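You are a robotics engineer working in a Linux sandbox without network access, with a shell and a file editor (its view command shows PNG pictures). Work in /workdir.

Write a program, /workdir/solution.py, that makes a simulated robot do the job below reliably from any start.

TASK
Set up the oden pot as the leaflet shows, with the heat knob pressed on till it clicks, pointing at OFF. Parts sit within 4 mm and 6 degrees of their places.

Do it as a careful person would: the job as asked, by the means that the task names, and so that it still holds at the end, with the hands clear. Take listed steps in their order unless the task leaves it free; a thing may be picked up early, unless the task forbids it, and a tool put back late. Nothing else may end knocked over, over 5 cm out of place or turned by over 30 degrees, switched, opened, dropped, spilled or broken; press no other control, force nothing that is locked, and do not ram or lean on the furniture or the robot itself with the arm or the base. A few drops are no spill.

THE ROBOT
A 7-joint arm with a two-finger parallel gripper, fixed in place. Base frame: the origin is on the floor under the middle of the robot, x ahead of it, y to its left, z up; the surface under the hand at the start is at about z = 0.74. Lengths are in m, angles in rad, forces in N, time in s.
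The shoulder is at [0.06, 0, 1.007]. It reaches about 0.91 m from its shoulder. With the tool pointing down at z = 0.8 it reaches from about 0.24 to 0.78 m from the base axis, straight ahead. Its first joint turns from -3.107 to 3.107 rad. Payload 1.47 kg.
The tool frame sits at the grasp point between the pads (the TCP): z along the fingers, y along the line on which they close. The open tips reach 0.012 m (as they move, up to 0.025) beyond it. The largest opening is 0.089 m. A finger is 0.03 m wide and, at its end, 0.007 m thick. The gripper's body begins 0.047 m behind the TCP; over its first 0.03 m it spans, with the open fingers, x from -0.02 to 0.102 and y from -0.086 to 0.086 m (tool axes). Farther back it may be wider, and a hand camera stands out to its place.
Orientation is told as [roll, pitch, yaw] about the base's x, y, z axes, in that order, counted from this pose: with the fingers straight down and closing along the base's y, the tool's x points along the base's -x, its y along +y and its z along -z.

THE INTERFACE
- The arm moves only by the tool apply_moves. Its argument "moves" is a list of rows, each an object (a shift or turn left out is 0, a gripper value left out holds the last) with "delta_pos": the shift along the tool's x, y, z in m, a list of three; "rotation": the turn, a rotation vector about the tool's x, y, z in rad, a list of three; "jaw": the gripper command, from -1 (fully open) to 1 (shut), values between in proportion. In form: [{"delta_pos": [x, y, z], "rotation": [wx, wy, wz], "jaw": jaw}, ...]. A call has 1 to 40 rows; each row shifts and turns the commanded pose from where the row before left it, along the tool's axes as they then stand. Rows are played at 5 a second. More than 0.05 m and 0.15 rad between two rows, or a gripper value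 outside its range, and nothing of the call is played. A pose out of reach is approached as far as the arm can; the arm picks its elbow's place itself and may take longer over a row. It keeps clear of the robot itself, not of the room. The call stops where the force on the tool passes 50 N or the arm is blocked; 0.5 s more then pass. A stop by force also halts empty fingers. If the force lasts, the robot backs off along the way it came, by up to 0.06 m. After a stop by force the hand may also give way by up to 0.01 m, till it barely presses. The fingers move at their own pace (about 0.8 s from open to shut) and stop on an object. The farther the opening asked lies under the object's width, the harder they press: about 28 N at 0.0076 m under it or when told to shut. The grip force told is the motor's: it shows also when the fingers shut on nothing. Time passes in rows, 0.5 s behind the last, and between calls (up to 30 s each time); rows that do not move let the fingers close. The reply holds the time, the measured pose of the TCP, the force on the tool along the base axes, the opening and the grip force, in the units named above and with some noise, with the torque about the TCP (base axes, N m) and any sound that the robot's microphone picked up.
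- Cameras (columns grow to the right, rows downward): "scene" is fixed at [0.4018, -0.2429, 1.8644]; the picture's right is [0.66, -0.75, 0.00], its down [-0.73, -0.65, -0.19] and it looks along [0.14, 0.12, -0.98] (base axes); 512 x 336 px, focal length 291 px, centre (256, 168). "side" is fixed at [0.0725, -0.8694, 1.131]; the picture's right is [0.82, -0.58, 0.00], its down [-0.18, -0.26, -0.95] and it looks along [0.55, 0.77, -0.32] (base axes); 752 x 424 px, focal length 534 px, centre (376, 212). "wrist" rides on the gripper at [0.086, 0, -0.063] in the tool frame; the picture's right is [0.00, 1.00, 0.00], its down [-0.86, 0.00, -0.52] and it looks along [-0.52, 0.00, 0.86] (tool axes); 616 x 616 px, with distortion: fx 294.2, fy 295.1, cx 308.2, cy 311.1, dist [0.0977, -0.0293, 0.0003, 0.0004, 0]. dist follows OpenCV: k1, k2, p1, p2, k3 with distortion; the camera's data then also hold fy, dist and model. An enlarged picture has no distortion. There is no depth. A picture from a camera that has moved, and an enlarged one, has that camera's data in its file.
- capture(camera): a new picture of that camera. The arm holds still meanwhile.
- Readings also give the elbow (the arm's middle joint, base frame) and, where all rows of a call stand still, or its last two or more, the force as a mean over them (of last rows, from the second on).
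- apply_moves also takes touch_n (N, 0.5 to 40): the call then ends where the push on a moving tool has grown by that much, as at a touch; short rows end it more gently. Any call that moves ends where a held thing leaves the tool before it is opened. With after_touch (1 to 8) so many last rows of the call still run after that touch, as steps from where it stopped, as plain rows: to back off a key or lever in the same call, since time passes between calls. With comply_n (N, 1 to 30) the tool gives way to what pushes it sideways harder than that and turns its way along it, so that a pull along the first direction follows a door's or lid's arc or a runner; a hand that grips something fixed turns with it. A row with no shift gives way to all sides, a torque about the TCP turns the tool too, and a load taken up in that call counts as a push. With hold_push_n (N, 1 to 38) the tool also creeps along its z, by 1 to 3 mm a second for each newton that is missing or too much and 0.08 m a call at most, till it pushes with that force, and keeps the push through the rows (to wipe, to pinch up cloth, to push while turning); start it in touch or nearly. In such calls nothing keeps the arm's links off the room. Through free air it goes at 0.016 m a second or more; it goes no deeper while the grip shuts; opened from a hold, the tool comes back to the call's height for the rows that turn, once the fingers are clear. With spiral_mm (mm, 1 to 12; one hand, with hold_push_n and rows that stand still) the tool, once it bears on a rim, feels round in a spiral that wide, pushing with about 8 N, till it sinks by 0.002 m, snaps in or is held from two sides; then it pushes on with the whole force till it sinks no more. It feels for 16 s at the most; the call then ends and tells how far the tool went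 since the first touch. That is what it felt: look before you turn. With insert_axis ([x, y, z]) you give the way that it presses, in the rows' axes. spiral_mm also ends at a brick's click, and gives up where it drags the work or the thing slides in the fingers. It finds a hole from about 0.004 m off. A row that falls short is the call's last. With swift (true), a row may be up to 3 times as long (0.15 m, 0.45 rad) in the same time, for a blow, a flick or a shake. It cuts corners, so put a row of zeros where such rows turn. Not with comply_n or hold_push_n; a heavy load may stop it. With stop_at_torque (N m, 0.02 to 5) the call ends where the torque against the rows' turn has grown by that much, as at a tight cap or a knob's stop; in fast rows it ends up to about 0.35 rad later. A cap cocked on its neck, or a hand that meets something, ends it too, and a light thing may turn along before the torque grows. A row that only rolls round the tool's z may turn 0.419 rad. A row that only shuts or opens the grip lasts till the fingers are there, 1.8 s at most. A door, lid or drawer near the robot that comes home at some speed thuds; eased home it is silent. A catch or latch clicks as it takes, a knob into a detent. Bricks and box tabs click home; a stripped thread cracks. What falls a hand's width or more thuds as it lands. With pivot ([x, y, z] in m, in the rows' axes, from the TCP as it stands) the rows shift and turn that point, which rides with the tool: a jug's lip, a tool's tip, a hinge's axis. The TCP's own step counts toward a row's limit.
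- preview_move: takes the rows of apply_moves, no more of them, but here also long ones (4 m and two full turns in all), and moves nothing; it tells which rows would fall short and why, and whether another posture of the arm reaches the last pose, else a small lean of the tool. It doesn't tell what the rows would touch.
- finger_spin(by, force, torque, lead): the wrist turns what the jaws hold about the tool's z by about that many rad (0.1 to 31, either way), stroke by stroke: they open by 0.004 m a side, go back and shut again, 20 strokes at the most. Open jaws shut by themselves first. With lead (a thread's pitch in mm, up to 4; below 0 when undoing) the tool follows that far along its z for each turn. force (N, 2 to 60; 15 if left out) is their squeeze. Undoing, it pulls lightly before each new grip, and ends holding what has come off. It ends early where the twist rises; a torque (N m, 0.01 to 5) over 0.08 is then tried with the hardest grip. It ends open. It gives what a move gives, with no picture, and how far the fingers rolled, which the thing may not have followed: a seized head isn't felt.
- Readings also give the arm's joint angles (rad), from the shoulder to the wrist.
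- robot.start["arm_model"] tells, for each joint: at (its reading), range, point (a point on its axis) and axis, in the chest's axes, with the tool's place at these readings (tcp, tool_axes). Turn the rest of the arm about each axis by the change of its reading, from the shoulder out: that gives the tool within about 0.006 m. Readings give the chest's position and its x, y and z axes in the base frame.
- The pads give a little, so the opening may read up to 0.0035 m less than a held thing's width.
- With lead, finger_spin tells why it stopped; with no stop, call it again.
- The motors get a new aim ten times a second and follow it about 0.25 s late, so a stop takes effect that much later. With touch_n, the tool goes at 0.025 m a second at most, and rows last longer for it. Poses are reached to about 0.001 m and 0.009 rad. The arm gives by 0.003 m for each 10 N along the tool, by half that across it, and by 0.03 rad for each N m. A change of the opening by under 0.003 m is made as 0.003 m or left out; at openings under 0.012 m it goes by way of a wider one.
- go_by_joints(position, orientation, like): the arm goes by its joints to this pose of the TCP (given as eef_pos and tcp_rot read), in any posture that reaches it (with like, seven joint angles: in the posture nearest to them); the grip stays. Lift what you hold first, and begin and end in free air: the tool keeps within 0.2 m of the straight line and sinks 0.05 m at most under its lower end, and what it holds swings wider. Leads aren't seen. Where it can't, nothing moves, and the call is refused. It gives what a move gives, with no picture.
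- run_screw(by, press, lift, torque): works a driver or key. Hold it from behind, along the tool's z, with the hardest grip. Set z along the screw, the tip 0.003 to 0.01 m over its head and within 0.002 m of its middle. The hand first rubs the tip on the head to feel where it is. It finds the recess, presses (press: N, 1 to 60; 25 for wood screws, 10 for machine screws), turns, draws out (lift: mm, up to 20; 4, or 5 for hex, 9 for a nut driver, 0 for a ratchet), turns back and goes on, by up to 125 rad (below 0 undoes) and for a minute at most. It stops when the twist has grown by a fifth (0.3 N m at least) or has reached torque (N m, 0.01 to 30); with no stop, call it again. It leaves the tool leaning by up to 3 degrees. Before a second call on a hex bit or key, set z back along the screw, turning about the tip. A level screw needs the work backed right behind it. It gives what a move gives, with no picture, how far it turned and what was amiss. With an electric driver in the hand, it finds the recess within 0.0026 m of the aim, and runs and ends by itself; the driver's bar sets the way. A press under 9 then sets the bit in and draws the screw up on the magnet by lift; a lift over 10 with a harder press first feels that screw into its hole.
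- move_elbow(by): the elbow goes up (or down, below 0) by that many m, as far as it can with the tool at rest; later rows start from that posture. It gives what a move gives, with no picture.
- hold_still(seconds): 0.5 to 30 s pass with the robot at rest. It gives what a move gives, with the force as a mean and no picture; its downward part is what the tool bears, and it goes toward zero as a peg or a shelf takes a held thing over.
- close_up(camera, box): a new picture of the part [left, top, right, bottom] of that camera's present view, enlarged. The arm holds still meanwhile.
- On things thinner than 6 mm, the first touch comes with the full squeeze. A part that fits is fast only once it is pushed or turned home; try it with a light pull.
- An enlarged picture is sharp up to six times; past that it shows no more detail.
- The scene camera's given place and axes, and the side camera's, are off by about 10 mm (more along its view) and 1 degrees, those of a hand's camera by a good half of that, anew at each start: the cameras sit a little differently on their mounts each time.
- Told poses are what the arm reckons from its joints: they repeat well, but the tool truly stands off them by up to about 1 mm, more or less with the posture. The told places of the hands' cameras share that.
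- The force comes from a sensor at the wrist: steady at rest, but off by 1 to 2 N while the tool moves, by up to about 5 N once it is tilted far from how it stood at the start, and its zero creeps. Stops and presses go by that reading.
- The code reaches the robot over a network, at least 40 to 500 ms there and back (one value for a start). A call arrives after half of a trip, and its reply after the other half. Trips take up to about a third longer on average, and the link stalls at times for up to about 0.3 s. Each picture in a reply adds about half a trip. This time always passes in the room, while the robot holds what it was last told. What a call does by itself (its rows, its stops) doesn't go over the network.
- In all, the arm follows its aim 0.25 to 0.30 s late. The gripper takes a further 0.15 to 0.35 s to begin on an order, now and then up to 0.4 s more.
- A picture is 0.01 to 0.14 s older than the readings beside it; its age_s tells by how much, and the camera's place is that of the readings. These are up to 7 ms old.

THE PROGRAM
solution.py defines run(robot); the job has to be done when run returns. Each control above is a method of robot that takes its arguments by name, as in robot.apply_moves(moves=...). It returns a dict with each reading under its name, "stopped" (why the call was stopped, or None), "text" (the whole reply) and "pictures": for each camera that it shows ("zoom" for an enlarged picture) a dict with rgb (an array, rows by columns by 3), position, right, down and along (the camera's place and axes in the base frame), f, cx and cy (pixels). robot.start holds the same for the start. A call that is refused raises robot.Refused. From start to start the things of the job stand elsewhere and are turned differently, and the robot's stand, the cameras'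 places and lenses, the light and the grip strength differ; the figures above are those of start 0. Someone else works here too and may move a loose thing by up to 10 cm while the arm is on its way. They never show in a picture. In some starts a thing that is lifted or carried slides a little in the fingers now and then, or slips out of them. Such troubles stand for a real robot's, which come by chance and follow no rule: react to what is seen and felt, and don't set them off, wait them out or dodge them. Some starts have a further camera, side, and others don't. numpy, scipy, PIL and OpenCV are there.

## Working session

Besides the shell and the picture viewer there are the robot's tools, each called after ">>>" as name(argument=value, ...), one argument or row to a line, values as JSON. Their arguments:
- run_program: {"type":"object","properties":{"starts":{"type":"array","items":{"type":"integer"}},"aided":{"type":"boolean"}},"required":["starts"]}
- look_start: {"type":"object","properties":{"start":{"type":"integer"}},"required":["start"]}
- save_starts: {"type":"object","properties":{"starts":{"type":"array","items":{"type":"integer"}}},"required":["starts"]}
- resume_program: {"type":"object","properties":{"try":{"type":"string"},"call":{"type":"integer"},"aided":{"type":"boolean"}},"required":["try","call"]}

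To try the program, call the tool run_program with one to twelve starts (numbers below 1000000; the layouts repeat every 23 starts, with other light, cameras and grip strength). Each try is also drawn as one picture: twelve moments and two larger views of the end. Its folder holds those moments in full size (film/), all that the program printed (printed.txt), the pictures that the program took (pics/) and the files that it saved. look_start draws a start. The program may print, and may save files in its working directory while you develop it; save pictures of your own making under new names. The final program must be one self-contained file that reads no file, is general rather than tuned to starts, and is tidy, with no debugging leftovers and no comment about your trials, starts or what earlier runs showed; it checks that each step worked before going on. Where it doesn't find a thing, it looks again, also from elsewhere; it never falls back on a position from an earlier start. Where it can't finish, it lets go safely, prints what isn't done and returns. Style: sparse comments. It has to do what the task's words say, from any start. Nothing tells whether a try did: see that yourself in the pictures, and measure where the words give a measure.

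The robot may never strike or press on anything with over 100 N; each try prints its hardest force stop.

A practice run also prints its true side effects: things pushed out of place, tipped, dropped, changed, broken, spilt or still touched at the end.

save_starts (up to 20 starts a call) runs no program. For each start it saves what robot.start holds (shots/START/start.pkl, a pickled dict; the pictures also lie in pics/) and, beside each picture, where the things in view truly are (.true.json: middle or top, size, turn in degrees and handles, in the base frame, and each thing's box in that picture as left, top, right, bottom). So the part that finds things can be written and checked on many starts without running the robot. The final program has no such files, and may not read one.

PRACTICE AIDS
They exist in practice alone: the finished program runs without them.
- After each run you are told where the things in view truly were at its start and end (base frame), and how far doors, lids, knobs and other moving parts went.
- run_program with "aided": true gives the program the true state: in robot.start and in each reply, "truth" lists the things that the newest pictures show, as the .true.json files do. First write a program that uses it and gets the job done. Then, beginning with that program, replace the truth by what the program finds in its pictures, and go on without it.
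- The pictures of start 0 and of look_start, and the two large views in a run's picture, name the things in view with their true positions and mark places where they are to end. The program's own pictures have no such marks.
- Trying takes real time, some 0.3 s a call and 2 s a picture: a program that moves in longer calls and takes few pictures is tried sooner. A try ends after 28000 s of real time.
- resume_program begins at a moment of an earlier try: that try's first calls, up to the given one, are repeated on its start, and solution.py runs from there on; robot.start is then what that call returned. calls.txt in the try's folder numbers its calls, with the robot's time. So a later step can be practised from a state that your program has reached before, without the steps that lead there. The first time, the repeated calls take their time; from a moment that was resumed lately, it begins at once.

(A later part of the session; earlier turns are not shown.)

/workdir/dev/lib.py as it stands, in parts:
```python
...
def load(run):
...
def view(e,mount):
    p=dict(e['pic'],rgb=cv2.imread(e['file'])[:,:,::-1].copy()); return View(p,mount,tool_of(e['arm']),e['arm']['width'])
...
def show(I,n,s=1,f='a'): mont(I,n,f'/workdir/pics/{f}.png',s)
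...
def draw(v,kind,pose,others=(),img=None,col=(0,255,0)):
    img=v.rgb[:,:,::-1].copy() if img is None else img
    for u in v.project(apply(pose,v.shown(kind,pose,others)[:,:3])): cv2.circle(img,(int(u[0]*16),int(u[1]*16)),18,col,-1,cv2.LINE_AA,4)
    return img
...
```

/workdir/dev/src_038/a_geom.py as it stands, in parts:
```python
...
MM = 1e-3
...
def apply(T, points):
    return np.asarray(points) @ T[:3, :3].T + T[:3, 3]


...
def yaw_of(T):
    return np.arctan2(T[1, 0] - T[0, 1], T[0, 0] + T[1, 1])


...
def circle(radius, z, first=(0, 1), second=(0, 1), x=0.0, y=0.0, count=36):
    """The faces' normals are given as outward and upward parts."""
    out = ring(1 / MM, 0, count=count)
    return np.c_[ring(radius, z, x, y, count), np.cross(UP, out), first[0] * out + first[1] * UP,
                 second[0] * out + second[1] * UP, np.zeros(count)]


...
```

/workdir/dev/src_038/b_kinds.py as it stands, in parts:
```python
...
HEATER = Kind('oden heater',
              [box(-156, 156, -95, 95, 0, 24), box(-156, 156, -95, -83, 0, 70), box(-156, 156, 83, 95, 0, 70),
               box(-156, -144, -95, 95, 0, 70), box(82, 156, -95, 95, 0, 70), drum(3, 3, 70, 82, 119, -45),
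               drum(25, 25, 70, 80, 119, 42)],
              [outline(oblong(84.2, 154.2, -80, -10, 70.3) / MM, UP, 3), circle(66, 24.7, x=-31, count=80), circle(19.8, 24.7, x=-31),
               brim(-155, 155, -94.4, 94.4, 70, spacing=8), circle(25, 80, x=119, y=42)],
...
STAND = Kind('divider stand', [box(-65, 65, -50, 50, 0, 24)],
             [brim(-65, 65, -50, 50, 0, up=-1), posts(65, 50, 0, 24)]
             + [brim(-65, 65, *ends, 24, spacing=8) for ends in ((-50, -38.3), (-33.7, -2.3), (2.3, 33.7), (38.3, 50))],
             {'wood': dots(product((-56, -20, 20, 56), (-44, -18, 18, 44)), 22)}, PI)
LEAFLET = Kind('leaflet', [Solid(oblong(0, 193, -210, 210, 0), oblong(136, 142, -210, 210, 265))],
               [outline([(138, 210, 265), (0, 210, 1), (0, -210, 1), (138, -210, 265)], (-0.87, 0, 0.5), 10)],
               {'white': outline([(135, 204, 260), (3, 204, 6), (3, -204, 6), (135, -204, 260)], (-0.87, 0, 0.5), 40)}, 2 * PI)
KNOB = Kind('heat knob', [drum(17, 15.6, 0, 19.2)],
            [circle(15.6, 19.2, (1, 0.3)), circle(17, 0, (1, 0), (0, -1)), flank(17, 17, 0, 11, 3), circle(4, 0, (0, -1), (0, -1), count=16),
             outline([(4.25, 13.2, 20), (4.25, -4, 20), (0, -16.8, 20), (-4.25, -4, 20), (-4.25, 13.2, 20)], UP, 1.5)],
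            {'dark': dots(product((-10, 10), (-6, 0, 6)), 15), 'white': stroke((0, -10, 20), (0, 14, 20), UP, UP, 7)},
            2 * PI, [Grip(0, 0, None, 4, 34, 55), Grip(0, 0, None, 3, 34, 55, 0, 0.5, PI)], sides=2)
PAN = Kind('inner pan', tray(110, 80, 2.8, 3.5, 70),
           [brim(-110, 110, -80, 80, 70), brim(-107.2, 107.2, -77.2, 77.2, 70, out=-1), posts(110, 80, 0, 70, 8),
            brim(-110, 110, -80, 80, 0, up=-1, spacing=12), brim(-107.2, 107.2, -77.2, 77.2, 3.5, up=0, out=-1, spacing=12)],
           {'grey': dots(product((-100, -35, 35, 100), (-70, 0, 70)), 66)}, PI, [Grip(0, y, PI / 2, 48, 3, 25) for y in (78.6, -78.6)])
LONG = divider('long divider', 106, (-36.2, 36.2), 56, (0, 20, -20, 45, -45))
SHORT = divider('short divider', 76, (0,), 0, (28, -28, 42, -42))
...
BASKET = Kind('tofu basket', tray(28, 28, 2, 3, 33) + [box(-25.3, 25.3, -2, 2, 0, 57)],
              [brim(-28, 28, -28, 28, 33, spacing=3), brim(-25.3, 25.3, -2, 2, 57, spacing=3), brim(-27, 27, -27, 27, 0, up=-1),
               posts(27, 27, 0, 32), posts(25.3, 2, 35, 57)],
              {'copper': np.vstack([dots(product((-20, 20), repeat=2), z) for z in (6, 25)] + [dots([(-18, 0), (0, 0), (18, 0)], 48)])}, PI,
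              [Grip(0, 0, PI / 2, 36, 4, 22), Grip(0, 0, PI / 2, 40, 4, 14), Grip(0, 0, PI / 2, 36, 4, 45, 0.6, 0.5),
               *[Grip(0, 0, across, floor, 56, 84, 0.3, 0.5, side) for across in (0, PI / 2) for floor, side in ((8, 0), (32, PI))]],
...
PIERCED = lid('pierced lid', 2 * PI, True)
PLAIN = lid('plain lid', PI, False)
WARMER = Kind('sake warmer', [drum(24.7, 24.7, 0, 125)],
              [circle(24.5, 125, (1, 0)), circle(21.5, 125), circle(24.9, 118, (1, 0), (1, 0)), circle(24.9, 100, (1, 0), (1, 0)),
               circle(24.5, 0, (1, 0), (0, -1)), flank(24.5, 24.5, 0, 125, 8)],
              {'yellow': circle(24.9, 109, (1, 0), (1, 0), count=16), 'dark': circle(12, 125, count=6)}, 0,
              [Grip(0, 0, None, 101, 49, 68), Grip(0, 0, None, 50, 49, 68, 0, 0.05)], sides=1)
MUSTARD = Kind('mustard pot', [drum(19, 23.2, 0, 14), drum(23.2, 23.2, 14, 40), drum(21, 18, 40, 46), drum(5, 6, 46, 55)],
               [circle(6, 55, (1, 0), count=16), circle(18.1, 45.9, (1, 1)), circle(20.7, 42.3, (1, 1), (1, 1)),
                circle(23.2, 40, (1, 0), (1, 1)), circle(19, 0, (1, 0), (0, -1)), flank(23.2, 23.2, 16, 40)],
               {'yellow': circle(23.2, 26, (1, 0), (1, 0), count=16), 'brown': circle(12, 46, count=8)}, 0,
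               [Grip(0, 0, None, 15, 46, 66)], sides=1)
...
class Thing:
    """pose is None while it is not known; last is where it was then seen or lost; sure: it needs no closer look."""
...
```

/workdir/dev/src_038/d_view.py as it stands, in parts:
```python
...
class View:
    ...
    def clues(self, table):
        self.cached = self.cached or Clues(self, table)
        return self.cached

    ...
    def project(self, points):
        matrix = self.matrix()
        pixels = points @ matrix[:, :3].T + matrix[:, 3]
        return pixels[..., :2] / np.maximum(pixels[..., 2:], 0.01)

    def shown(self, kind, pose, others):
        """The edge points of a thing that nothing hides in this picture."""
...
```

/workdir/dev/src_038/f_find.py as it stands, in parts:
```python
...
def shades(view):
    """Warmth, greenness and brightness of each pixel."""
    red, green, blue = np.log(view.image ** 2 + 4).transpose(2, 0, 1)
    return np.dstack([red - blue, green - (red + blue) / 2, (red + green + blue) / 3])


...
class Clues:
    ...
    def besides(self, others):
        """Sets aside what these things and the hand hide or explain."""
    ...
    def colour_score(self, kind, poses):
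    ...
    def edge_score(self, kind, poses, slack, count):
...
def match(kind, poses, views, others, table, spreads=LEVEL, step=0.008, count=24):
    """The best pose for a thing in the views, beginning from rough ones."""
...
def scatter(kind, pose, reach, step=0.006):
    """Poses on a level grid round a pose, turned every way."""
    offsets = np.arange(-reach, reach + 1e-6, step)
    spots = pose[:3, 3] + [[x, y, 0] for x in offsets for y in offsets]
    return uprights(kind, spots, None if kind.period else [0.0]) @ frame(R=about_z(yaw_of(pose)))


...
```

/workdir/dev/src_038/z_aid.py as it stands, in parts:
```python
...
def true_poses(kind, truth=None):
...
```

```bash
cd /workdir/dev; sed -n 421,842p src/g_job.py
```

```text
    def inspect(self, newest=None):
        views = self.look_at(self.heater, self.square_heading(self.heater))
        if self.follow_pot(views):
            self.review(views[1:], newest)
        else:
            self.find_pot()
        return views

    def sits(self, thing):
        """Looks at the pot and tells whether the thing is in its place."""
        kind, views = thing.kind, self.inspect(thing)
        place = self.nearest_place(thing, thing.pose)
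        views, others = [views[0], self.enlarge(views[0], Thing(kind, place))], self.around(thing)
        level, quality = polish(kind, place, views, others, LEVEL / 4)
        free = fit(kind, level, views, others, (level @ kind.middle, FREE / 4))
        note('check free %.2f' % free[1], thing, Match(0, quality, level))
        if quality > max(0.5 if kind in (LONG, SHORT) else 0.68, free[1] - 0.1):
            thing.pose = level
            if self.in_place(thing):
                return True
        self.follow_pot(self.study(thing)[::2])
        return self.in_place(thing)

    def review(self, views, newest=None):
        """Reopens the step of a part that has been pushed from its place, unless another part keeps it there."""
        for part, cover in ((self.pan, self.dividers[0]), (self.basket, self.plain), (self.pierced, self.warmer),
                            (self.plain, None), (self.warmer, None), (self.mustard, None)):
            covered = cover is not None and (cover is newest or cover.placed)
            if part.placed and not covered and self.in_sight(part, views):
                latest = newest is None and not any(later.placed for later in self.parts[self.parts.index(part) + 1:])
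                part.placed = self.refit(part, views) > 0.3 and self.in_place(part, 0.0024 if latest or part is self.pierced else 0.0033)
                if not part.placed:
                    note('REOPENED', part, None)

    def perches(self, kind):
        """Poses in which a divider lies across a corner of the pan, with an edge free to be taken by its faces."""
        poses = []
        for x, y, twist, shift, roll, end in product((1, -1), (1, -1), (0, 0.3, -0.3), (15, -15), (1, -1), (0, PI)):
            corner = self.pan.pose @ upright(0.11 * x, 0.08 * y, 0.0715, np.arctan2(y, x))
            middle = corner @ upright(-0.032, shift * MM, 0, PI / 2 + twist + end)
            poses.append(middle @ inverse(kind.middle) @ kind.rolled(roll * PI / 2))
        return poses

    def free_spots(self, thing):
        """Bare spots on the table within easy reach, the nearest first."""
        room = (thing.kind.height / 2 if thing.kind is WARMER else thing.kind.radius) + 0.03
        relief = Relief(self.around(thing), room)
        spots = [from_polar([radius, azimuth, TABLE, 0, 0, 0])[:3, 3]
                 for radius in np.arange(0.36, 0.66, 0.03) for azimuth in np.arange(-1.2, 1.2, 0.06)]
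        spots = [spot for spot in spots if relief.gap(spot[None]) > -0.001 and self.inset(spot) > room]
        return sorted(spots, key=lambda spot: np.linalg.norm(spot - thing.pose[:3, 3]))

    def free_places(self, thing, planner, lying=False):
        """Where a grasp could stand or lay a thing, so that it is easier to take from there."""
        kind, spots = thing.kind, self.free_spots(thing)
        poses = [upright(*spot, yaw) for spot in spots[:15] + spots[15::4] for yaw in np.arange(16) * PI / 8]
        options = np.array(poses + (self.perches(kind) if kind in (LONG, SHORT) else [])).reshape(-1, 4, 4)
        goals, verdicts = variants(kind, self.place_of(thing)), {}

        def easy(number, place):
            if number not in verdicts:
                onward = poses[number // 16 * 16:][:16] if lying else goals
                limit = 2.3 if lying else 4.5 if number >= len(poses) else 1.0
                verdicts[number] = planner.transfer(Thing(kind, place), lambda _: onward, lying, limit)[0]
            return verdicts[number]

        def places(grasp):
            candidates = options
            if lying:
                # Laid down by a quarter turn about the closing line, with its top along x.
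                line = grasp.hold[1, :3] * np.sign(np.cross(grasp.hold[1, :3], UP) @ -grasp.hold[2, :3])
                R = np.array([UP, -line, np.cross(UP, -line)])
                candidates = options @ frame((0, 0, grasp.grip.width * MM / 2), R) @ inverse(kind.middle)
            tools = candidates @ inverse(grasp.hold)
            costs = 4 * np.linalg.norm(tools[:, :3, 3] - grasp.tool[:3, 3], axis=1) - (tools[:, :3, :3] * grasp.tool[:3, :3]).sum((1, 2)) / 4
            for number in np.argsort(costs):
                if verdicts.get(number, True) and planner.strain(tools[number], grasp.grip) is not None and easy(number, candidates[number]):
                    return [candidates[number]]
            return []
        return places

    # ---- handling

    def planner(self, thing, patience=10000):
        return Planner(self.arm, self.around(thing) + self.fences, 0 if thing.cramped else 0.002, patience)

    def plan(self, thing, patience=10000):
        """A grasp, the place that it brings the thing to, and whether that is the thing's own."""
        planner, kind = self.planner(thing, patience), thing.kind
        if not kind.round or tilt_of(thing.pose) < 0.2:
            goals = variants(kind, self.place_of(thing))
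            grasp, place = planner.transfer(thing, lambda _: goals)
            if grasp:
                return grasp, place, True
        grasp, place = planner.transfer(thing, self.free_places(thing, planner), rough=True)
        if grasp is None and tilt_of(thing.pose) > 0.2 and kind in (KNOB, BASKET, WARMER, MUSTARD):
            grasp, place = planner.transfer(thing, self.free_places(thing, planner, lying=True), rough=True)
        return grasp, place, False

    def plan_push(self, thing):
        """A push that brings a thing to where it can be taken, or nearer to there; None if there is no room for one."""
        pose, spots = thing.pose, np.array(self.free_spots(thing)).reshape(-1, 3)
        pushes = self.planner(thing).pushes(thing)
        pushes.sort(key=lambda push: np.linalg.norm(spots - (pose @ thing.kind.middle)[:3, 3] - push.shift, axis=1).min(initial=1)
                    + 0.4 * np.linalg.norm(push.shift))
        for push in pushes[:12]:
            thing.pose = shifted(pose, *push.shift)
            grasp, thing.pose = self.plan(thing, 2500)[0], pose
            if grasp:
                return push
        return pushes[0] if pushes else None

    def push(self, thing, push):
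        """Slides a thing along with the shut fingertips."""
        arm = self.arm
        note('push %s from %s %s' % (push.shift, to_polar(push.first), push.drag), thing, None)
        thing.past_pushes.append(push)
        arm.set_opening(0)
        self.travel(arm.within_reach(shifted(push.first, z=0.06)))
        arm.line(shifted(push.first, z=0.02))
        arm.line(shifted(push.first, z=-0.004), pace=0.004, touch_n=4)
        if arm.pose[2, 3] < push.first[2, 3] + (0.012 if push.drag else 0.004):
            arm.settle(shifted(arm.aim, z=0.0003))
            arm.line(shifted(arm.aim, *(push.last - push.first)[:3, 3]), pace=0.005, **{'hold_push_n': 4} if push.drag else {'touch_n': 10})
            arm.aim = frame(arm.pose[:3, 3], arm.aim[:3, :3])
            thing.pose = shifted(thing.pose, *(push.shift + (arm.aim - push.last)[:3, 3] * [1, 1, 0]))
            arm.line(shifted(arm.aim, *0.005 * (UP if push.drag else -unit(push.shift))))
        thing.failed_holds.clear()
        self.withdraw()

    def confirm(self, thing, grasp):
        """A last look before the fingers go down. Gives the tool pose for the thing as it now stands."""
        views, others, kind = [self.capture()], self.around(thing), thing.kind
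        freedom = (upright(*grasp.tool[:3, 3]), np.array([0.0015, 0.0015, 0.0003, 0.003, 0.003, 0.02]))
        pose, quality = fit(kind, thing.pose, views, others, freedom)
        note('confirm', thing, Match(0, quality, pose))
        if quality < 0.72 and tilt_of(pose) < 0.01:
            rival = match(kind, scatter(kind, thing.pose, 0.104, 0.008), views, others, self.shade, count=12)
            note('rival', thing, rival)
            if rival.quality > quality + 0.1 and np.linalg.norm(rival.pose[:3, 3] - pose[:3, 3]) > 0.002:
                thing.pose = rival.pose
                raise Trouble('it has been moved')
        if quality < 0.3:
            raise Trouble('it is no longer there')
        tool, thing.pose = pose @ inverse(thing.pose) @ grasp.tool, pose
        return frame(tool[:3, 3], about_z(wrap(yaw_of(tool @ inverse(grasp.tool))) * bool(kind.period)) @ grasp.tool[:3, :3])

    def take(self, thing, grasp):
        """Closes the fingers on a thing."""
        arm, grip, tool, way = self.arm, grasp.grip, grasp.tool, way_out(grasp.tool)
        arm.set_opening(grip.opening * MM)
        top = apply(thing.pose, thing.kind.skin)[:, 2].max()
        tips = apply(tool, np.vstack([solid.corners for solid in finger_solids(arm.width)]))[:, 2].min()
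        above = arm.within_reach(shifted(tool, *(way * (top - tips + 0.025 if way is UP else 0.05))))
        try:
            self.travel(above)
        except Trouble:
            thing.failed_holds.append(grasp.hold)
            raise
        if tilt_of(thing.pose) < 0.2:
            tool = self.confirm(thing, grasp)
            above = shifted(above, *(tool - grasp.tool)[:3, 3])
            arm.line(above)
        blocked = arm.line(shifted(tool, *(0.002 * way)), pace=0.01, touch_n=5)
        if not blocked and grip.side % PI:
            # A flat plate is taken with the fingertips just over what it lies on.
            arm.line(shifted(tool, z=-0.006), pace=0.004, touch_n=5)
            tool = frame(arm.pose[:3, 3] + UP * (tip_reach(grip.width * MM) - tip_reach(arm.width) + 0.0005), tool[:3, :3])
        if not blocked:
            arm.settle(tool)
            if abs(arm.set_opening(0) - grip.width * MM) < max(0.002, 0.1 * grip.width * MM):
                self.held, self.grasp, self.span = thing, grasp._replace(sag=0.035 * (thing is self.pan)), arm.width
                return
        thing.failed_holds.append(grasp.hold)
        arm.set_opening(grip.opening * MM)
        arm.line(above, pace=0.015)
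        raise Trouble('the fingers met something on the way' if blocked else 'the fingers did not close on it as they should')

    def pick(self, thing, grasp):
        self.take(thing, grasp)
        way = way_out(grasp.tool) if abs(grasp.tool[2, 1]) < 0.5 else UP
        self.expect(self.arm.line(shifted(self.arm.aim, *(0.015 * way)), pace=0.006))

    def check_hold(self, view):
        """Measures how the thing lies in the fingers, where that can be told."""
        thing, tool, hold = self.held, view.tool, self.grasp.hold
        if thing is self.pan:
            # Once it has slid, the pan's weight pries the fingers apart; their opening tells how far it leans.
            lean = np.sign(hold[1, 3]) * 117 * (view.width - 0.003) * (view.width > 0.0035)
            pivot = frame((0, 0, 0.018))
            hold = pivot @ frame(R=turn([lean - np.arctan2(hold[1, 2], -hold[2, 2]), 0, 0])) @ inverse(pivot) @ hold
            note('lean %.1f' % np.degrees(lean), thing, Match(0, 0, tool @ hold))
        elif thing.kind not in HUNG:
            freedom, before = (tool @ PAD, np.array([0.002, 0.0005, 0.004, 0.004, 0.05, 0.01])), tool @ hold
            fits = [(*fit(thing.kind, shifted(before, z=-drop), [view], [], freedom, before, (0.003, 0.002, 0.0012, 0.0008, 0.0005)), drop)
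                    for drop in (0, 0.003, 0.006, 0.01, 0.014)]
            pose, quality, _ = max(fits, key=lambda found: found[1] - 3 * found[2])
            note('hold', thing, Match(0, quality, pose))
            if quality > 0.45:
                hold = inverse(tool) @ pose
        thing.pose, self.grasp = tool @ hold, self.grasp._replace(hold=hold)

    def over(self, thing, place):
        """The tool pose that holds a thing just clear above a place."""
        lift = 0.022 + self.grasp.sag - Relief(self.around(thing), 0.01).gap(apply(place, thing.kind.skin))
        return shifted(place @ inverse(self.grasp.hold), z=lift)

    def put(self, thing, place):
        """Sets the held thing in its own place; tells whether it went in."""
        for _ in range(1 if thing in self.dividers else 2):
            self.travel(self.over(thing, place))
            view = self.capture()
            self.check_hold(view)
            # The pan may hide all of the heater.
            if not self.follow_pot([view]) and thing is not self.pan:
                self.find_pot()
                self.travel(self.over(thing, self.nearest_place(thing, place)))
            place = self.nearest_place(thing, place)
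            self.expect(self.arm.settle(self.over(thing, place)))
            if self.seat(thing, place):
                self.let_go()
                return True
        self.grasp, self.recheck = self.grasp._replace(sag=thing.kind.radius / 2), True
        return False

    def put_aside(self, thing, place):
        self.travel(self.over(thing, place))
        self.check_hold(self.capture())
        self.expect(self.arm.settle(self.over(thing, place)))
        self.lower(place @ inverse(self.grasp.hold), self.arm.feel())
        self.let_go()

    def lower(self, tool, rest, pace=0.008):
        """Lowers the held thing until something bears it.
        Tells how far the tool then is above a pose, and where on its foot the thing is borne."""
        arm, spot = self.arm, np.zeros(3)
        for _ in range(8):
            stopped = arm.line(shifted(tool, z=-0.004), pace=pace, touch_n=3)
            self.expect(None)
            height = arm.pose[2, 3] - tool[2, 3]
            if not stopped or height < 0.0025:
                break
            self.expect(arm.line(shifted(arm.aim, z=-0.0015)))
            force, torque = arm.feel() - rest
            note('lower h %.1f f %s' % (height / MM, force), self.held, None)
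            if force[2] > 1.5:
                lever = (np.cross(UP, torque) + (self.held.pose - arm.pose)[2, 3] * force) / force[2]
                spot = apply(inverse(self.held.pose), arm.pose[:3, 3] + lever)
                self.expect(arm.line(shifted(arm.aim, z=0.001)))
                break
        note('lowered h %.1f spot %s' % (height / MM, spot / MM), self.held, None)
        return height, spot

    def seat(self, thing, place):
        """Lowers the held thing into a place. Where it catches on an edge, it feels for the way in."""
        arm, kind, tool, rest = self.arm, thing.kind, place @ inverse(self.grasp.hold), self.arm.feel()
        slack, size = 0.021 if kind in HUNG else 0.0035, np.maximum(kind.skin[:, :2].max(0), 0.05)
        rim = {LONG: 0.058, SHORT: 0.058, PAN: 0, PIERCED: 0, PLAIN: 0}.get(kind, np.inf)
        steps, spirals, last_way, last_height = 0, 0, np.zeros(3), 0
        while True:
            height, spot = self.lower(tool, rest, 0.0025 if steps else 0.008)
            if height < slack:
                return True
            axis = np.argmax(abs(spot[:2]) / size)
            way = -np.sign(spot[axis]) * place[:3, axis]
            onward = way @ last_way > -0.5 or height < last_height - 0.002
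            if height > rim and abs(spot[axis]) > (0.45 if rim else 0.2) * size[axis] and onward and steps < 10:
                # One side rests on something; pressing would turn the thing in the fingers, or drag what is under it.
                steps, tool, last_way, last_height = steps + 1, shifted(tool, *(0.0012 * way)), way, height
                lift = 0.004 if kind in HUNG else 0.002
                self.expect(arm.line(shifted(arm.aim, z=lift)) or arm.line(shifted(tool, z=height + lift)))
            elif spirals < 3 and thing is not self.pan:
                spirals += 1
                wedged = thing in self.dividers and height < rim
                arm.play([arm.aim] * 5, hold_push_n=14 if wedged else 6, spiral_mm=4, insert_axis=(-arm.aim[2, :3]).tolist())
                note('spiral %s %s' % ((arm.pose[:3, 3] - tool[:3, 3]) / MM, (arm.reply['stopped'] or '')[17:50]), thing, None)
                self.expect(None)
                arm.aim, tool = frame(arm.pose[:3, 3], tool[:3, :3]), shifted(tool, *(arm.pose - tool)[:2, 3])
                self.expect(arm.line(shifted(arm.aim, z=0.001)))
            else:
                return False

    def let_go(self):
        arm = self.arm
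        arm.set_opening(max(self.grasp.grip.opening * MM, arm.width))
        self.held = None
        if way_out(arm.aim) is not UP:
            arm.line(shifted(arm.aim, *(0.05 * way_out(arm.aim))), pace=0.012)
        self.withdraw()

    def withdraw(self):
        arm = self.arm
        gap = Relief(self.around(), 0.01).gap(apply(arm.aim, self.hand_points()))
        arm.line(arm.within_reach(shifted(arm.aim, z=max(0.0, 0.012 - gap))), pace=0.015)

    def true_up(self, thing):
        """Takes a part again where it sits, and moves it by what it is still off; a divider takes the pan along.
        Tells whether it is in its place."""
        guide, limit = (self.pan, 0.0017) if thing in self.dividers else (thing, 0.0009 if thing is self.pan else 0.0013)
        for _ in range(3):
            shift = (self.place_of(guide) - guide.pose)[:2, 3] * (thing is not self.knob)
            twist = -yaw_of(self.misfit(guide))
            if np.hypot(np.linalg.norm(shift), twist * max(guide.kind.radius / 2, 0.03)) < limit:
                break
            grasp = self.planner(thing).transfer(thing, lambda _: [self.nearest_place(thing, thing.pose)])[0]
            if grasp is None:
                break
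            note('true up %s %.1f' % (shift / MM, np.degrees(twist)), thing, None)
            self.take(thing, grasp)
            axis, play = frame(guide.pose[:3, 3]), 0.001 * unit(shift) * (guide is not thing)
            goal = shifted(axis, *(shift + play)) @ frame(R=about_z(twist)) @ inverse(axis) @ self.arm.aim
            self.arm.line(goal, pace=0.001, **{'stop_at_torque': 0.3} if thing is self.knob else {})
            self.expect(None)
            self.let_go()
            if not self.sits(thing):
                return False
        return True

    def free_hand(self):
        """Sets down what the hand holds, and lifts the hand clear."""
        try:
            if self.held:
                for place in self.free_places(self.held, self.planner(self.held))(self.grasp):
                    self.put_aside(self.held, place)
        except Trouble as trouble:
            print(f'setting down: {trouble}')
        try:
            if self.held:
                self.lower(shifted(self.arm.aim, z=TABLE - self.arm.aim[2, 3]), self.arm.feel())
                self.let_go()
            self.withdraw()
        except Trouble as trouble:
            print(f'letting go: {trouble}')

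    # ---- the knob

    def press_knob(self):
        """Presses the knob home with the shut fingertips, until it clicks."""
        arm = self.arm
        top = apply(self.place_of(self.knob), [0, 0, 0.0195])
        arm.set_opening(0)
        T = frame(top + [0, 0, tip_reach(0)], from_polar(to_polar(arm.aim) * [1, 1, 1, 0, 0, 1])[:3, :3])
        self.travel(shifted(T, z=0.02))
        rest, push = arm.feel()[0], np.zeros(3)
        arm.line(shifted(T, z=-0.004), pace=0.005, touch_n=4)
        while not self.clicked() and push[2] < 46 and arm.aim[2, 3] > T[2, 3] - 0.025:
            step = np.r_[np.clip(push[:2] * 1e-4, -0.002, 0.002), -np.clip((47 - push[2]) * 2.5e-4, 0.0007, 0.004)]
            if arm.play([shifted(arm.aim, *step)] * 3):
                break
            push = np.array(arm.reply['force']) - rest
            note('press %s %s' % (push, (arm.pose[:3, 3] - T[:3, 3]) / MM), self.knob, None)
        arm.line(shifted(T, z=0.03), pace=0.008)

    def clicked(self):
        return any(word in sound for sound in self.arm.sounds for word in ('snap', 'click'))

    def fasten_knob(self):
        for _ in range(2):
            if self.true_up(self.knob) and abs(yaw_of(self.misfit(self.knob))) < 0.06 and not self.clicked():
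                self.press_knob()
                if not self.sits(self.knob):
                    return False
        return self.clicked() and abs(yaw_of(self.misfit(self.knob))) < 0.07

    # ---- the steps

    def advance(self, thing):
        """Brings a part one step nearer to its place; tells whether it is there."""
        self.study(thing)
        if not self.in_place(thing):
            if self.recheck:
                # What fell or caught may have shifted the parts that were already in.
                self.recheck = False
                self.inspect()
                if thing is not self.pending()[0]:
                    return False
            grasp, place, final = self.plan(thing)
            push = self.plan_push(thing) if grasp is None or len(thing.failed_holds) > 2 else None
            if push:
                self.push(thing, push)
                return False
            if grasp is None:
                thing.lose()
                thing.tries, thing.cramped = thing.tries + 4, True
                raise Trouble('the hand cannot get at it')
            note('%s %s %s -> %s' % ('final' if final else 'fetch', np.array(grasp.grip, float), to_polar(grasp.tool), to_polar(place @ inverse(grasp.hold))), thing, None)
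            self.pick(thing, grasp)
            self.arm.sounds.clear()
            if not final:
                self.put_aside(thing, place)
                return False
            if not self.put(thing, place):
                raise Trouble('it does not go in')
            if not self.sits(thing):
                return False
        return self.fasten_knob() if thing is self.knob else thing is self.mustard or self.true_up(thing)

    def set_up(self):
        self.survey()
        while self.pending():
            thing = self.pending()[0]
            thing.tries += 1
            if thing.tries > 20:
                raise Stuck(f'the {thing.kind.name} would not go into its place')
            try:
                thing.placed = self.advance(thing)
            except Trouble as trouble:
                note(f'TROUBLE {trouble}', thing, None)
                self.free_hand()

    def pending(self):
        return [part for part in self.parts if not part.placed]


def run(robot):
    job = Job(robot)
    try:
        job.set_up()
    except (Trouble, Stuck, robot.Refused) as reason:
        job.free_hand()
        print(f'not done ({reason}):', ', '.join(part.kind.name for part in job.pending()))
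    job.capture()
```

View /workdir/runs/038_start283/film.png

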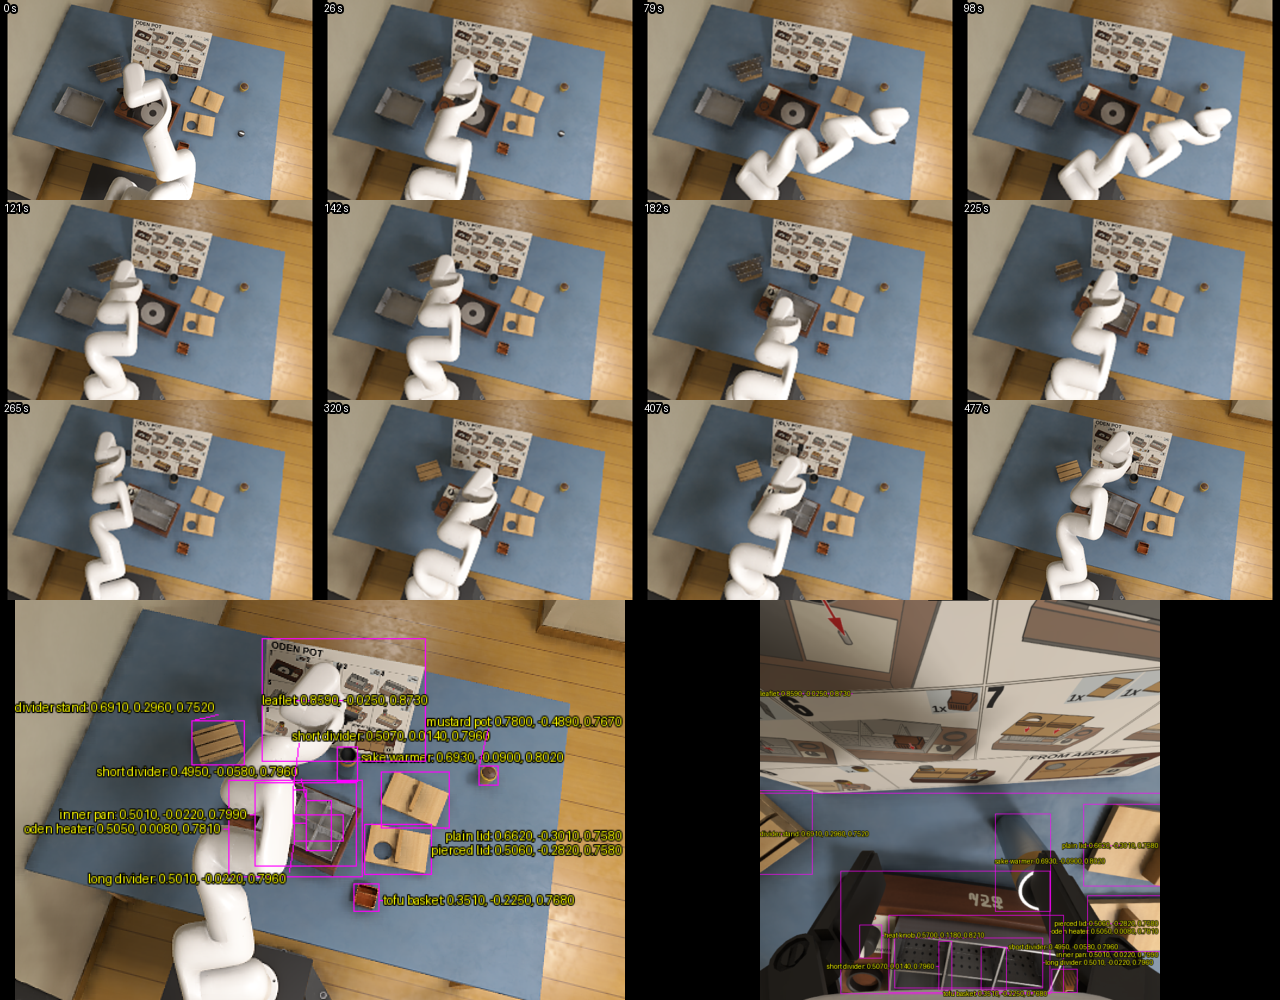

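```bash
cd /workdir; head -32 runs/038_start283/dev.txt; cat dev/lib.py dev/off.py; cat dev/src/z_aid.py dev/src/zz_run.py
```

```text
35/14 oden heater: mount [ 0.71 -3.12 -6.14 -1.52  2.59  2.66] s6.00 q0.97 moved [ 2.  -2.4 -0. ] err [ 0.  1. -0.] y-0.1 t0/0
35/14 leaflet: find s2.38 q0.65 err [-96.3  -1.9  -0.5] y90.4 t0/0
35/14 inner pan: find s1.92 q0.51 err [-0.1  0.9 -0. ] y0.3 t0/0
35/14 pierced lid: find s3.70 q0.83 err [ 0.1  1.8 -0. ] y-0.2 t0/0
35/14 plain lid: find s3.23 q0.84 err [-0.   1.7 -0. ] y-0.5 t0/0
35/14 divider stand: find rack s2.13 q0.72 err [-0.5  1.5  0. ] y-0.0 t0/0
35/14 tofu basket: find s0.61 q0.67 err [454.1 213.3   0.5] y-5.5 t0/0 <<<
35/14 sake warmer: find s0.96 q0.62 err [-0.5  1.7  0.5] y-0.0 t0/0
35/14 mustard pot: find s1.45 q0.75 err [0.1 2.4 0.5] y-0.0 t0/0
35/14 heat knob: find s2.19 q0.81 err [ 0.2  1.3 -0.4] y2.1 t0/0
40/16 heat knob: measure s2.78 q0.90 moved [-0.3 -0.7 -0. ] err [-0.1  0.6 -0.4] y0.0 t0/0
45/18 tofu basket: measure s0.76 q0.75 moved [-4.2  5.6  0. ] err [449.9 218.8   0.5] y0.5 t0/0 <<<
49/20 sake warmer: measure s1.60 q0.86 moved [-0.1 -1.6  0. ] err [-0.7  0.2  0.5] y-0.0 t0/0
49/20 heat knob: error [-636.1   -53.42  -71.  ] 95.2
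49/20 heat knob: final [ 0.  0. nan  4. 34. 55.  0.  0.  0.] [ 0.69 -0.85  0.77  0.    0.    1.05] -> [ 0.52  0.23  0.84  0.   -0.   -1.7 ]
54/21 heat knob: confirm s0.00 q0.91 moved [-0.5 -0.3  0. ] err [-0.6  0.3 -0.4] y-0.0 t0/0
63/22 heat knob: hold s0.00 q0.60 moved [-0.   0.3  0.7] err [ 0.1  1.  -0.1] y-0.3 t1/0
63/22 oden heater: pot s0.00 q0.88 moved [-0.1 -0.1 -0. ] err [-0.   0.9 -0. ] y-0.2 t0/0
66/22 heat knob: lowered h 1.3 spot [0. 0. 0.]
72/24 oden heater: pot s0.00 q0.88 moved [ 0.4 -0.3  0. ] err [ 0.3  0.6 -0. ] y-0.2 t0/0
73/25 heat knob: check free 0.80 s0.00 q0.81 moved [-0.4 -0.2 -1.3] err [-0.3  0.9 -1.4] y-0.3 t0/0
73/25 heat knob: error [-0.01  0.95  0.  ] -0.2
79/25 heat knob: press [-1.91 -0.39  6.53] [0.3  0.53 0.8 ]
80/25 heat knob: press [-5.01  0.01 13.33] [0.3  0.43 0.5 ]
   !! 81 apply_moves snap None
81/25 heat knob: press [-8.61 -0.59 19.13] [ 0.2   0.63 -0.4 ]
87/27 oden heater: pot s0.00 q0.89 moved [0.2 0.3 0. ] err [ 0.5  0.9 -0. ] y-0.2 t0/0
88/28 heat knob: check free 0.80 s0.00 q0.81 moved [0.5 0.2 0. ] err [ 0.2  0.2 -0.4] y-0.2 t0/0
88/28 heat knob: error [-0.06  0.64 -0.  ] -0.0
94/30 inner pan: measure s2.56 q0.82 moved [-0.7 -1.4 -0. ] err [-0.8 -0.5 -0. ] y0.1 t0/0
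94/30 inner pan: error [367.72 142.9  -24.  ] 3.3
94/30 inner pan: final [ 0.   78.6   1.57 48.    3.   25.    0.    0.    0.  ] [ 0.47  0.92  0.81 -0.   -0.    0.53] -> [ 0.36 -0.02  0.84  0.   -0.    1.41]
import pickle,glob,os,sys,types,json,time
import cv2,numpy as np
sys.path.insert(0,'/workdir/dev')
from mont import mont
SRC=[f for f in sorted(os.listdir('/workdir/dev/src')) if f[0] in 'abcdefg' and f.endswith('.py')]+['z_aid.py']
for f in SRC: exec(compile(open('/workdir/dev/src/'+f).read(),f,'exec'))
def load(run):
    d='/workdir/runs/'+run; L=pickle.load(open(d+'/log.pkl','rb'))
    F=sorted([f for f in glob.glob(d+'/pics/*.png') if not os.path.basename(f).startswith('000')],key=lambda f:int(os.path.basename(f).split('_')[0]))
    P=[e for e in L if 'pic' in e]; F=F[-len(P):]; assert len(P)==len(F),(len(P),len(F))
    last=None
    for i,(e,f) in enumerate(zip(P,F)):
        e['file']=f; e['i']=i
        if e['call']=='capture': last=e
        elif 'truth' in last: e['truth']=last['truth']
        if 'hold' in last: e['hold']=last['hold']
    return P
def tool_of(a): return frame(a['eef_pos'],Rotation.from_euler('xyz',a['tcp_rot']).as_matrix()@np.diag([-1.,1,-1]))
def view(e,mount):
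    p=dict(e['pic'],rgb=cv2.imread(e['file'])[:,:,::-1].copy()); return View(p,mount,tool_of(e['arm']),e['arm']['width'])
def im(e,txt=None):
    a=cv2.imread(e['file']); cv2.putText(a,txt or '%d %s'%(e['i'],e['tag']),(5,20),0,.6,(0,255,255),2); return a
def show(I,n,s=1,f='a'): mont(I,n,f'/workdir/pics/{f}.png',s)
KINDS=[HEATER,STAND,KNOB,PAN,LONG,SHORT,BASKET,PIERCED,PLAIN,WARMER,MUSTARD]
def resting(pose,z=1e-5,tilt=1e-5): return pose,np.array([.02,.02,z,tilt,tilt,.3])
def draw(v,kind,pose,others=(),img=None,col=(0,255,0)):
    img=v.rgb[:,:,::-1].copy() if img is None else img
    for u in v.project(apply(pose,v.shown(kind,pose,others)[:,:3])): cv2.circle(img,(int(u[0]*16),int(u[1]*16)),18,col,-1,cv2.LINE_AA,4)
    return img
def rectify(v,T,x0,x1,z0,z1,res,y=0,ax=(0,2)):
    a,b=np.meshgrid(np.arange(x0,x1,res)+res/2,np.arange(z1,z0,-res)-res/2); X=np.full(a.shape+(3,),float(y)); X[...,ax[0]]=a; X[...,ax[1]]=b
    u=v.project(apply(T,X*MM)).astype(np.float32); im=cv2.remap(v.rgb,u[...,0],u[...,1],cv2.INTER_LINEAR)[:,:,::-1].copy()
    k=10 if res<.6 else 50
    for x in range(int(np.ceil(x0/k))*k,int(x1),k):
        cv2.line(im,(int((x-x0)/res),0),(int((x-x0)/res),6),(0,255,255),1); cv2.putText(im,str(x),(int((x-x0)/res)-8,16),0,.33,(0,255,255),1)
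    for z in range(int(np.ceil(z0/k))*k,int(z1),k):
        cv2.line(im,(0,int((z1-z)/res)),(6,int((z1-z)/res)),(0,255,255),1); cv2.putText(im,str(z),(8,int((z1-z)/res)+4),0,.33,(0,255,255),1)
    return im
from lib import *
import types
np.set_printoptions(precision=2,suppress=True,linewidth=200)
START=pickle.load(open('/workdir/shots/0/start.pkl','rb'))
def job_at(run,n,placed):
    L=pickle.load(open('/workdir/runs/%s/log.pkl'%run,'rb')); P=load(run)
    j=Job(types.SimpleNamespace(start=START)); j.map_table([view(e,np.zeros(6)) for e in P[:3]])
    c=[e for e in L[n-1:] if 'world' in e][0]
    for t,(a,p) in zip(j.things,c['world']): t.pose=p; t.sure=True
    for t in j.parts[:placed]: t.placed=True
    j.mount[:]=c['mount']; return j


# ================= dev harness
import pickle, time, traceback
np.set_printoptions(precision=2, suppress=True, linewidth=200)
LOG, TRUTH, TAG, PICS = [], {}, [''], [0]
class Spy:
    def __init__(s, robot):
        s.r, s.start, s.Refused, s.n, s.last = robot, robot.start, robot.Refused, 0, None
    def __getattr__(s, name):
        def call(**k):
            r = getattr(s.r, name)(**k); s.n += 1
            e = {a: b for a, b in r.items() if a not in ('pictures', 'text')}
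            e.update(n=s.n, call=name, tag=TAG[0])
            if r.get('heard') or (r.get('stopped') and 'as much as was asked' not in r['stopped']): print('   !!', s.n, name, r.get('heard'), r.get('stopped'))
            if r.get('pictures'):
                cam, p = list(r['pictures'].items())[0]
                e.update(cam=cam, pic={a: b for a, b in p.items() if a != 'rgb'}, arm=s.last)
                if name == 'capture' and 'truth' in r: TRUTH['now'] = r['truth']
                PICS[0] += 1
            if 'eef_pos' in r: s.last = {a: r[a] for a in ('eef_pos', 'tcp_rot', 'width', 'joint angles')}
            LOG.append(e)
            return r
        return call
def true_poses(kind, truth=None):
    out = []
    for t in truth or TRUTH['now']:
        if t['name'] == kind.name:
            z = t['centre'][2] - t['size'][2] / 2
            foot = .01 * (kind in (LONG, SHORT))
            if abs(z - TABLE - foot) < .002: z = TABLE + foot
            out.append((upright(*t['centre'][:2], z, np.radians(t['yaw'])), t))
    return out
def note(what, thing, found):
    txt = '%d/%d %s: %s' % (len(LOG), PICS[0] - 1, thing.kind.name, what)
    if found is not None and found.pose is not None:
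        T = found.pose; txt += ' s%.2f q%.2f' % found[:2]
        if thing.pose is not None: txt += ' moved %s' % ((T[:3, 3] - thing.pose[:3, 3]) / MM).round(1)
        seen = [t for e in LOG[-12:] if e['call'] == 'capture' for t in e.get('truth', [])] if what.startswith('find') else TRUTH.get('now', [])
        c = true_poses(thing.kind, seen) if seen else []
        if c:
            p, t = min(c, key=lambda c: np.linalg.norm(c[0][:3, 3] - T[:3, 3])); d = (apply(T, [0, 0, thing.kind.height / 2]) - t['centre']) / MM
            dy = np.degrees(wrap(yaw_of(T) - yaw_of(p), thing.kind.period or 1e-6))
            txt += ' err %s y%.1f t%.0f/%d%s' % (d.round(1), dy, np.degrees(tilt_of(T)), t['tilt'], ' <<<' * int(thing.kind is not LEAFLET and (np.abs(d).max() > (8 if what == 'find' else 3) or abs(dy) > 4)))
    if LOG: LOG[-1].setdefault('notes', []).append((what, thing.kind.name, thing.pose, found and tuple(found)))
    print(txt)
_run = globals().get("_run", run)
def _cap(self, _c=Scene.capture):
    v = _c(self); LOG[-1].update(world=[(t.kind.name, t.pose) for t in self.things], mount=self.mount.copy(), shade=self.shade)
    if self.held: LOG[-1]['hold'] = self.grasp.hold
    return v
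Scene.capture = _cap
def run(robot):
    import contextlib, io
    t0 = time.time(); c0 = time.process_time(); out = io.StringIO()
    with contextlib.redirect_stdout(out):
        try: _run(Spy(robot))
        except Exception: print('CRASH', traceback.format_exc()[-1200:])
    text = out.getvalue(); pickle.dump(LOG, open('log.pkl', 'wb')); open('dev.txt', 'w').write(text)
    import resource
    print('real %.0f cpu %.0f calls %d MB %d' % (time.time() - t0, time.process_time() - c0, len(LOG), resource.getrusage(resource.RUSAGE_SELF).ru_maxrss / 1000), *[l[:60] for l in text.split('\n') if any(k in l for k in ('CRASH', 'TROUBLE', 'not done', 'REOPENED')) and 'forced' not in l][:8], sep='; ')
```

```bash
cd /workdir/dev; cat > t50.py <<'E'
from off import *
P=load('038_start283')
c=[e for e in P if 'world' in e][-1]; mount=c['mount']; shade=c['shade']
W=[e for e in P if e['i']==15][0]['world']
things=[Thing(k,p) for k,(n,p) in zip([HEATER,LEAFLET,STAND,KNOB,PAN,LONG,SHORT,SHORT,BASKET,PIERCED,PLAIN,WARMER,MUSTARD],W)]
I=[]
for i in (0,1,2,17,18):
    v=view(P[i],mount); img=None
    for t in things:
        if t.pose is not None and t.kind in (BASKET,LEAFLET): img=draw(v,t.kind,t.pose,[],img)
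    I.append(img)
print([(t.kind.name,t.pose[:3,3],np.degrees(yaw_of(t.pose))) for t in things if t.kind in (BASKET,LEAFLET)])
show(I,3,0.85)
E
rm -f ../pics/a.png; python t50.py
```

```text
[('leaflet', array([ 0.76, -0.03,  0.74]), np.float64(2.4232716666800305)), ('tofu basket', array([ 0.81, -0.01,  0.74]), np.float64(82.45349209151334))]
```

View /workdir/pics/a.png

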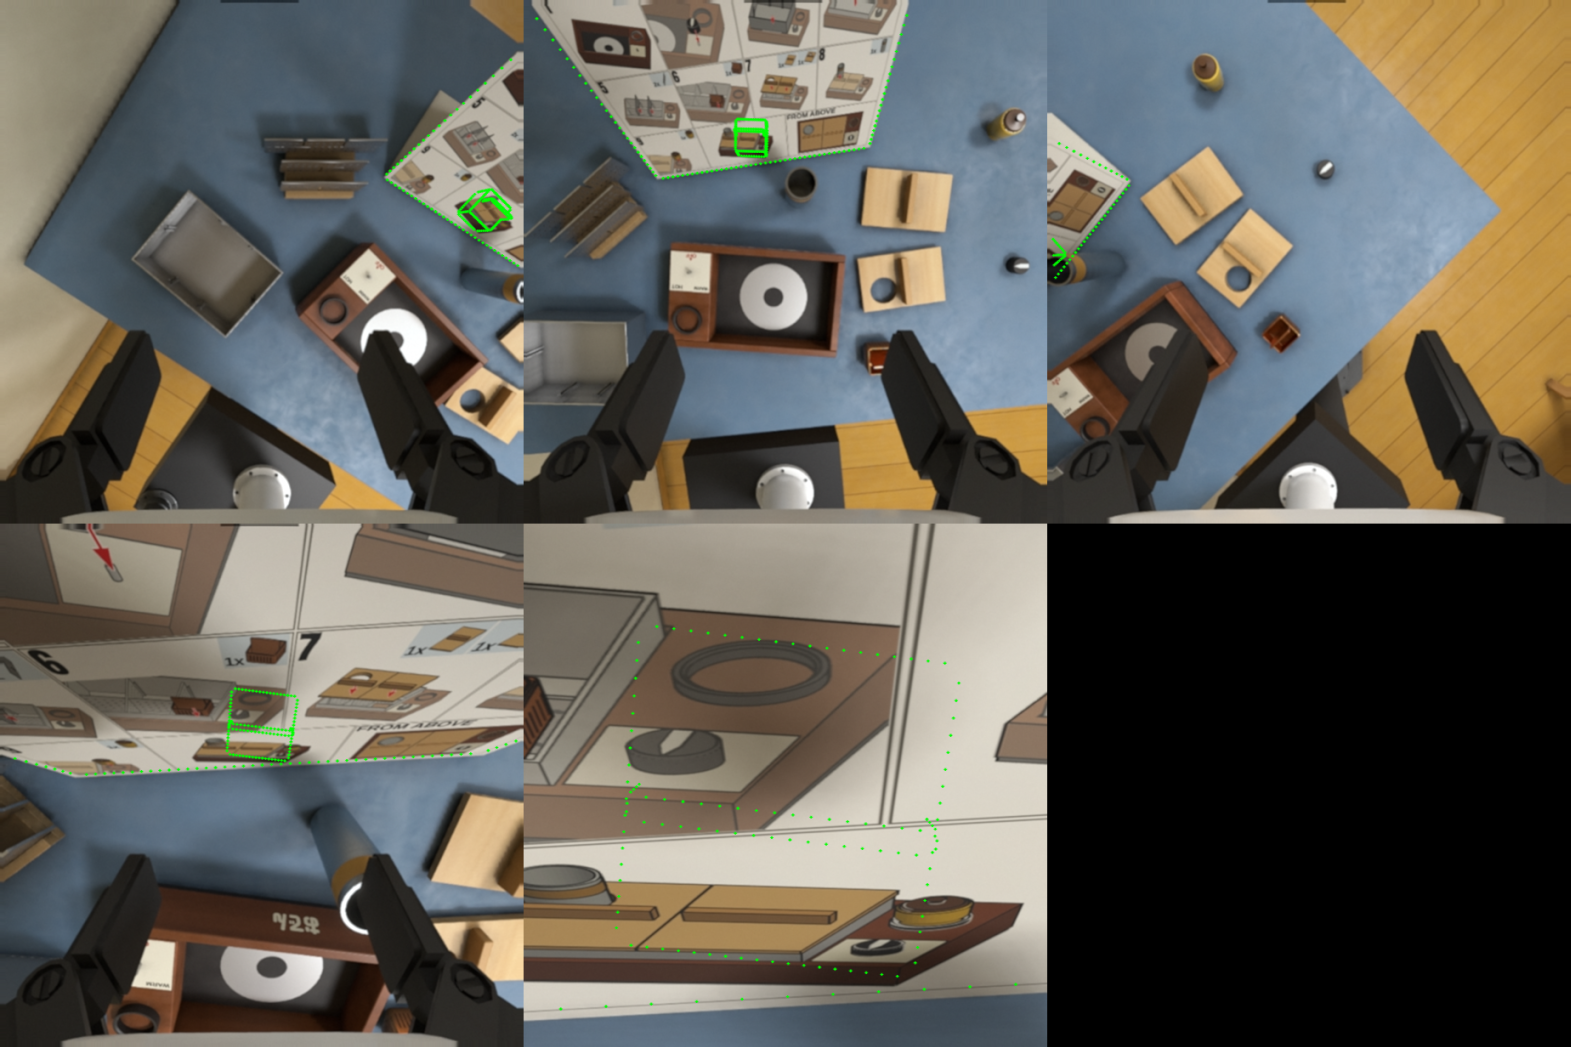

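```bash
cd /workdir/dev; cat > t51.py <<'E'
from off import *
P=load('038_start283')
c=[e for e in P if 'world' in e][-1]; mount=c['mount']; shade=c['shade']
W=[e for e in P if e['i']==15][0]['world']
things=[Thing(k,p) for k,(n,p) in zip([HEATER,LEAFLET,STAND,KNOB,PAN,LONG,SHORT,SHORT,BASKET,PIERCED,PLAIN,WARMER,MUSTARD],W)]
V=[view(P[i],mount) for i in range(3)]
T=true_poses(BASKET,P[2]['truth'])[0][0]
others=[t for t in things if t.kind is not BASKET]
print(shade)
for v in V:
    cl=v.clues(shade).besides(others)
    for pose in (T,things[8].pose):
        print(cl.colour_score(BASKET,pose[None]),cl.edge_score(BASKET,pose[None],0.0007,200),cl.edge_score(BASKET,pose[None],0.008,200),cl.edge_score(BASKET,pose[None],0.012,40),end=' | ')
    print()
m=match(BASKET,scatter(BASKET,T,0.012),V,others,shade); print(m.score,m.quality)
v=V[2]; sh=shades(v)-np.r_[shade[:2],0]
u=v.project(apply(T,BASKET.paint[:,:3])).astype(int); print(sh[u[:,1],u[:,0]])
E
python t51.py; grep -h "tofu basket: find s" ../runs/03[3-8]*/dev.txt | awk '{print $5,$6}' | sort | awk '{printf "%s %s; ",$1,$2}'; echo; nproc; ls ../runs | wc -l
```

```text
[-0.27  0.02  4.86]
[0.] [0.] [0.] [0.] | [0.] [0.28] [0.48] [0.34] | 
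[-0.19] [0.19] [0.58] [0.27] | [0.] [0.34] [0.43] [0.34] | 
[0.5] [0.28] [0.94] [0.97] | [0.] [0.03] [0.06] [0.15] | 
0.8082220277308102 0.45569620253164556
[[ 0.77 -0.02  4.67]
 [ 0.89  0.01  4.65]
 [ 1.31 -0.06  4.01]
 [ 1.6  -0.03  3.76]
 [ 1.2   0.02  4.29]
 [ 1.15  0.03  4.11]
 [ 1.73 -0.02  3.79]
 [ 1.86 -0.09  3.56]
 [ 1.16 -0.03  4.32]
 [ 1.31 -0.01  4.18]
 [ 1.5  -0.06  4.22]]
s-0.11 q0.35; s0.25 q0.33; s0.61 q0.67; s0.73 q0.71; s0.94 q0.83; s0.98 q0.78; s1.00 q0.76; s1.01 q0.76; s1.09 q0.77; s1.10 q0.78; s1.13 q0.65; s1.24 q0.85; s1.26 q0.58; s1.26 q0.63; s1.36 q0.68; s1.38 q0.66; s1.38 q0.69; s1.44 q0.73; s1.45 q0.73; s1.50 q0.68; s1.51 q0.70; s1.53 q0.78; s1.54 q0.59; s1.54 q0.71; s1.54 q0.80; s1.58 q0.68; s1.62 q0.72; s1.65 q0.62; s1.65 q0.73; s1.66 q0.69; s1.66 q0.75; s1.68 q0.69; s1.68 q0.69; s1.72 q0.71; s1.74 q0.59; s1.75 q0.66; s1.75 q0.69; s1.81 q0.76; s1.84 q0.76; s1.88 q0.76; s1.92 q0.59; s1.92 q0.65; s1.93 q0.80; s2.05 q0.71; s2.14 q0.68; s2.23 q0.61; s2.67 q0.73; s3.07 q0.69; 
2
100
```

```bash
cd /workdir/dev; cat >> t51.py <<'E'
I=[]
for v in V[1:]:
  for pose in (None,T,m.pose):
    u=v.project(apply(T,[0,0,.03])).astype(int); k=10
    img=cv2.resize(v.rgb[u[1]-32:u[1]+32,u[0]-32:u[0]+32,::-1],None,fx=k,fy=k,interpolation=cv2.INTER_CUBIC)
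    if pose is not None:
        for p in v.project(apply(pose,v.shown(BASKET,pose,others)[:,:3])): cv2.circle(img,tuple(((p-u+32.5)*k).astype(int)),2,(0,255,0),-1)
    I.append(img)
show(I,3,0.7); print((m.pose-T)[:3,3]/MM, np.degrees(yaw_of(m.pose)-yaw_of(T)))
for i in range(3): print(P[i]['truth'] and [ (t['centre'],t['yaw']) for t in P[i]['truth'] if t['name']=='tofu basket'], P[i]['pic'].get('age_s'))
E
rm -f ../pics/a.png; python t51.py | tail -4
```

```text
[-1.86 -1.42 -0.  ] -7.605739013639383
[([0.351, -0.225, 0.768], 88.0)] 0.019
[([0.351, -0.225, 0.768], 88.0)] 0.044
[([0.351, -0.225, 0.768], 88.0)] 0.03
```

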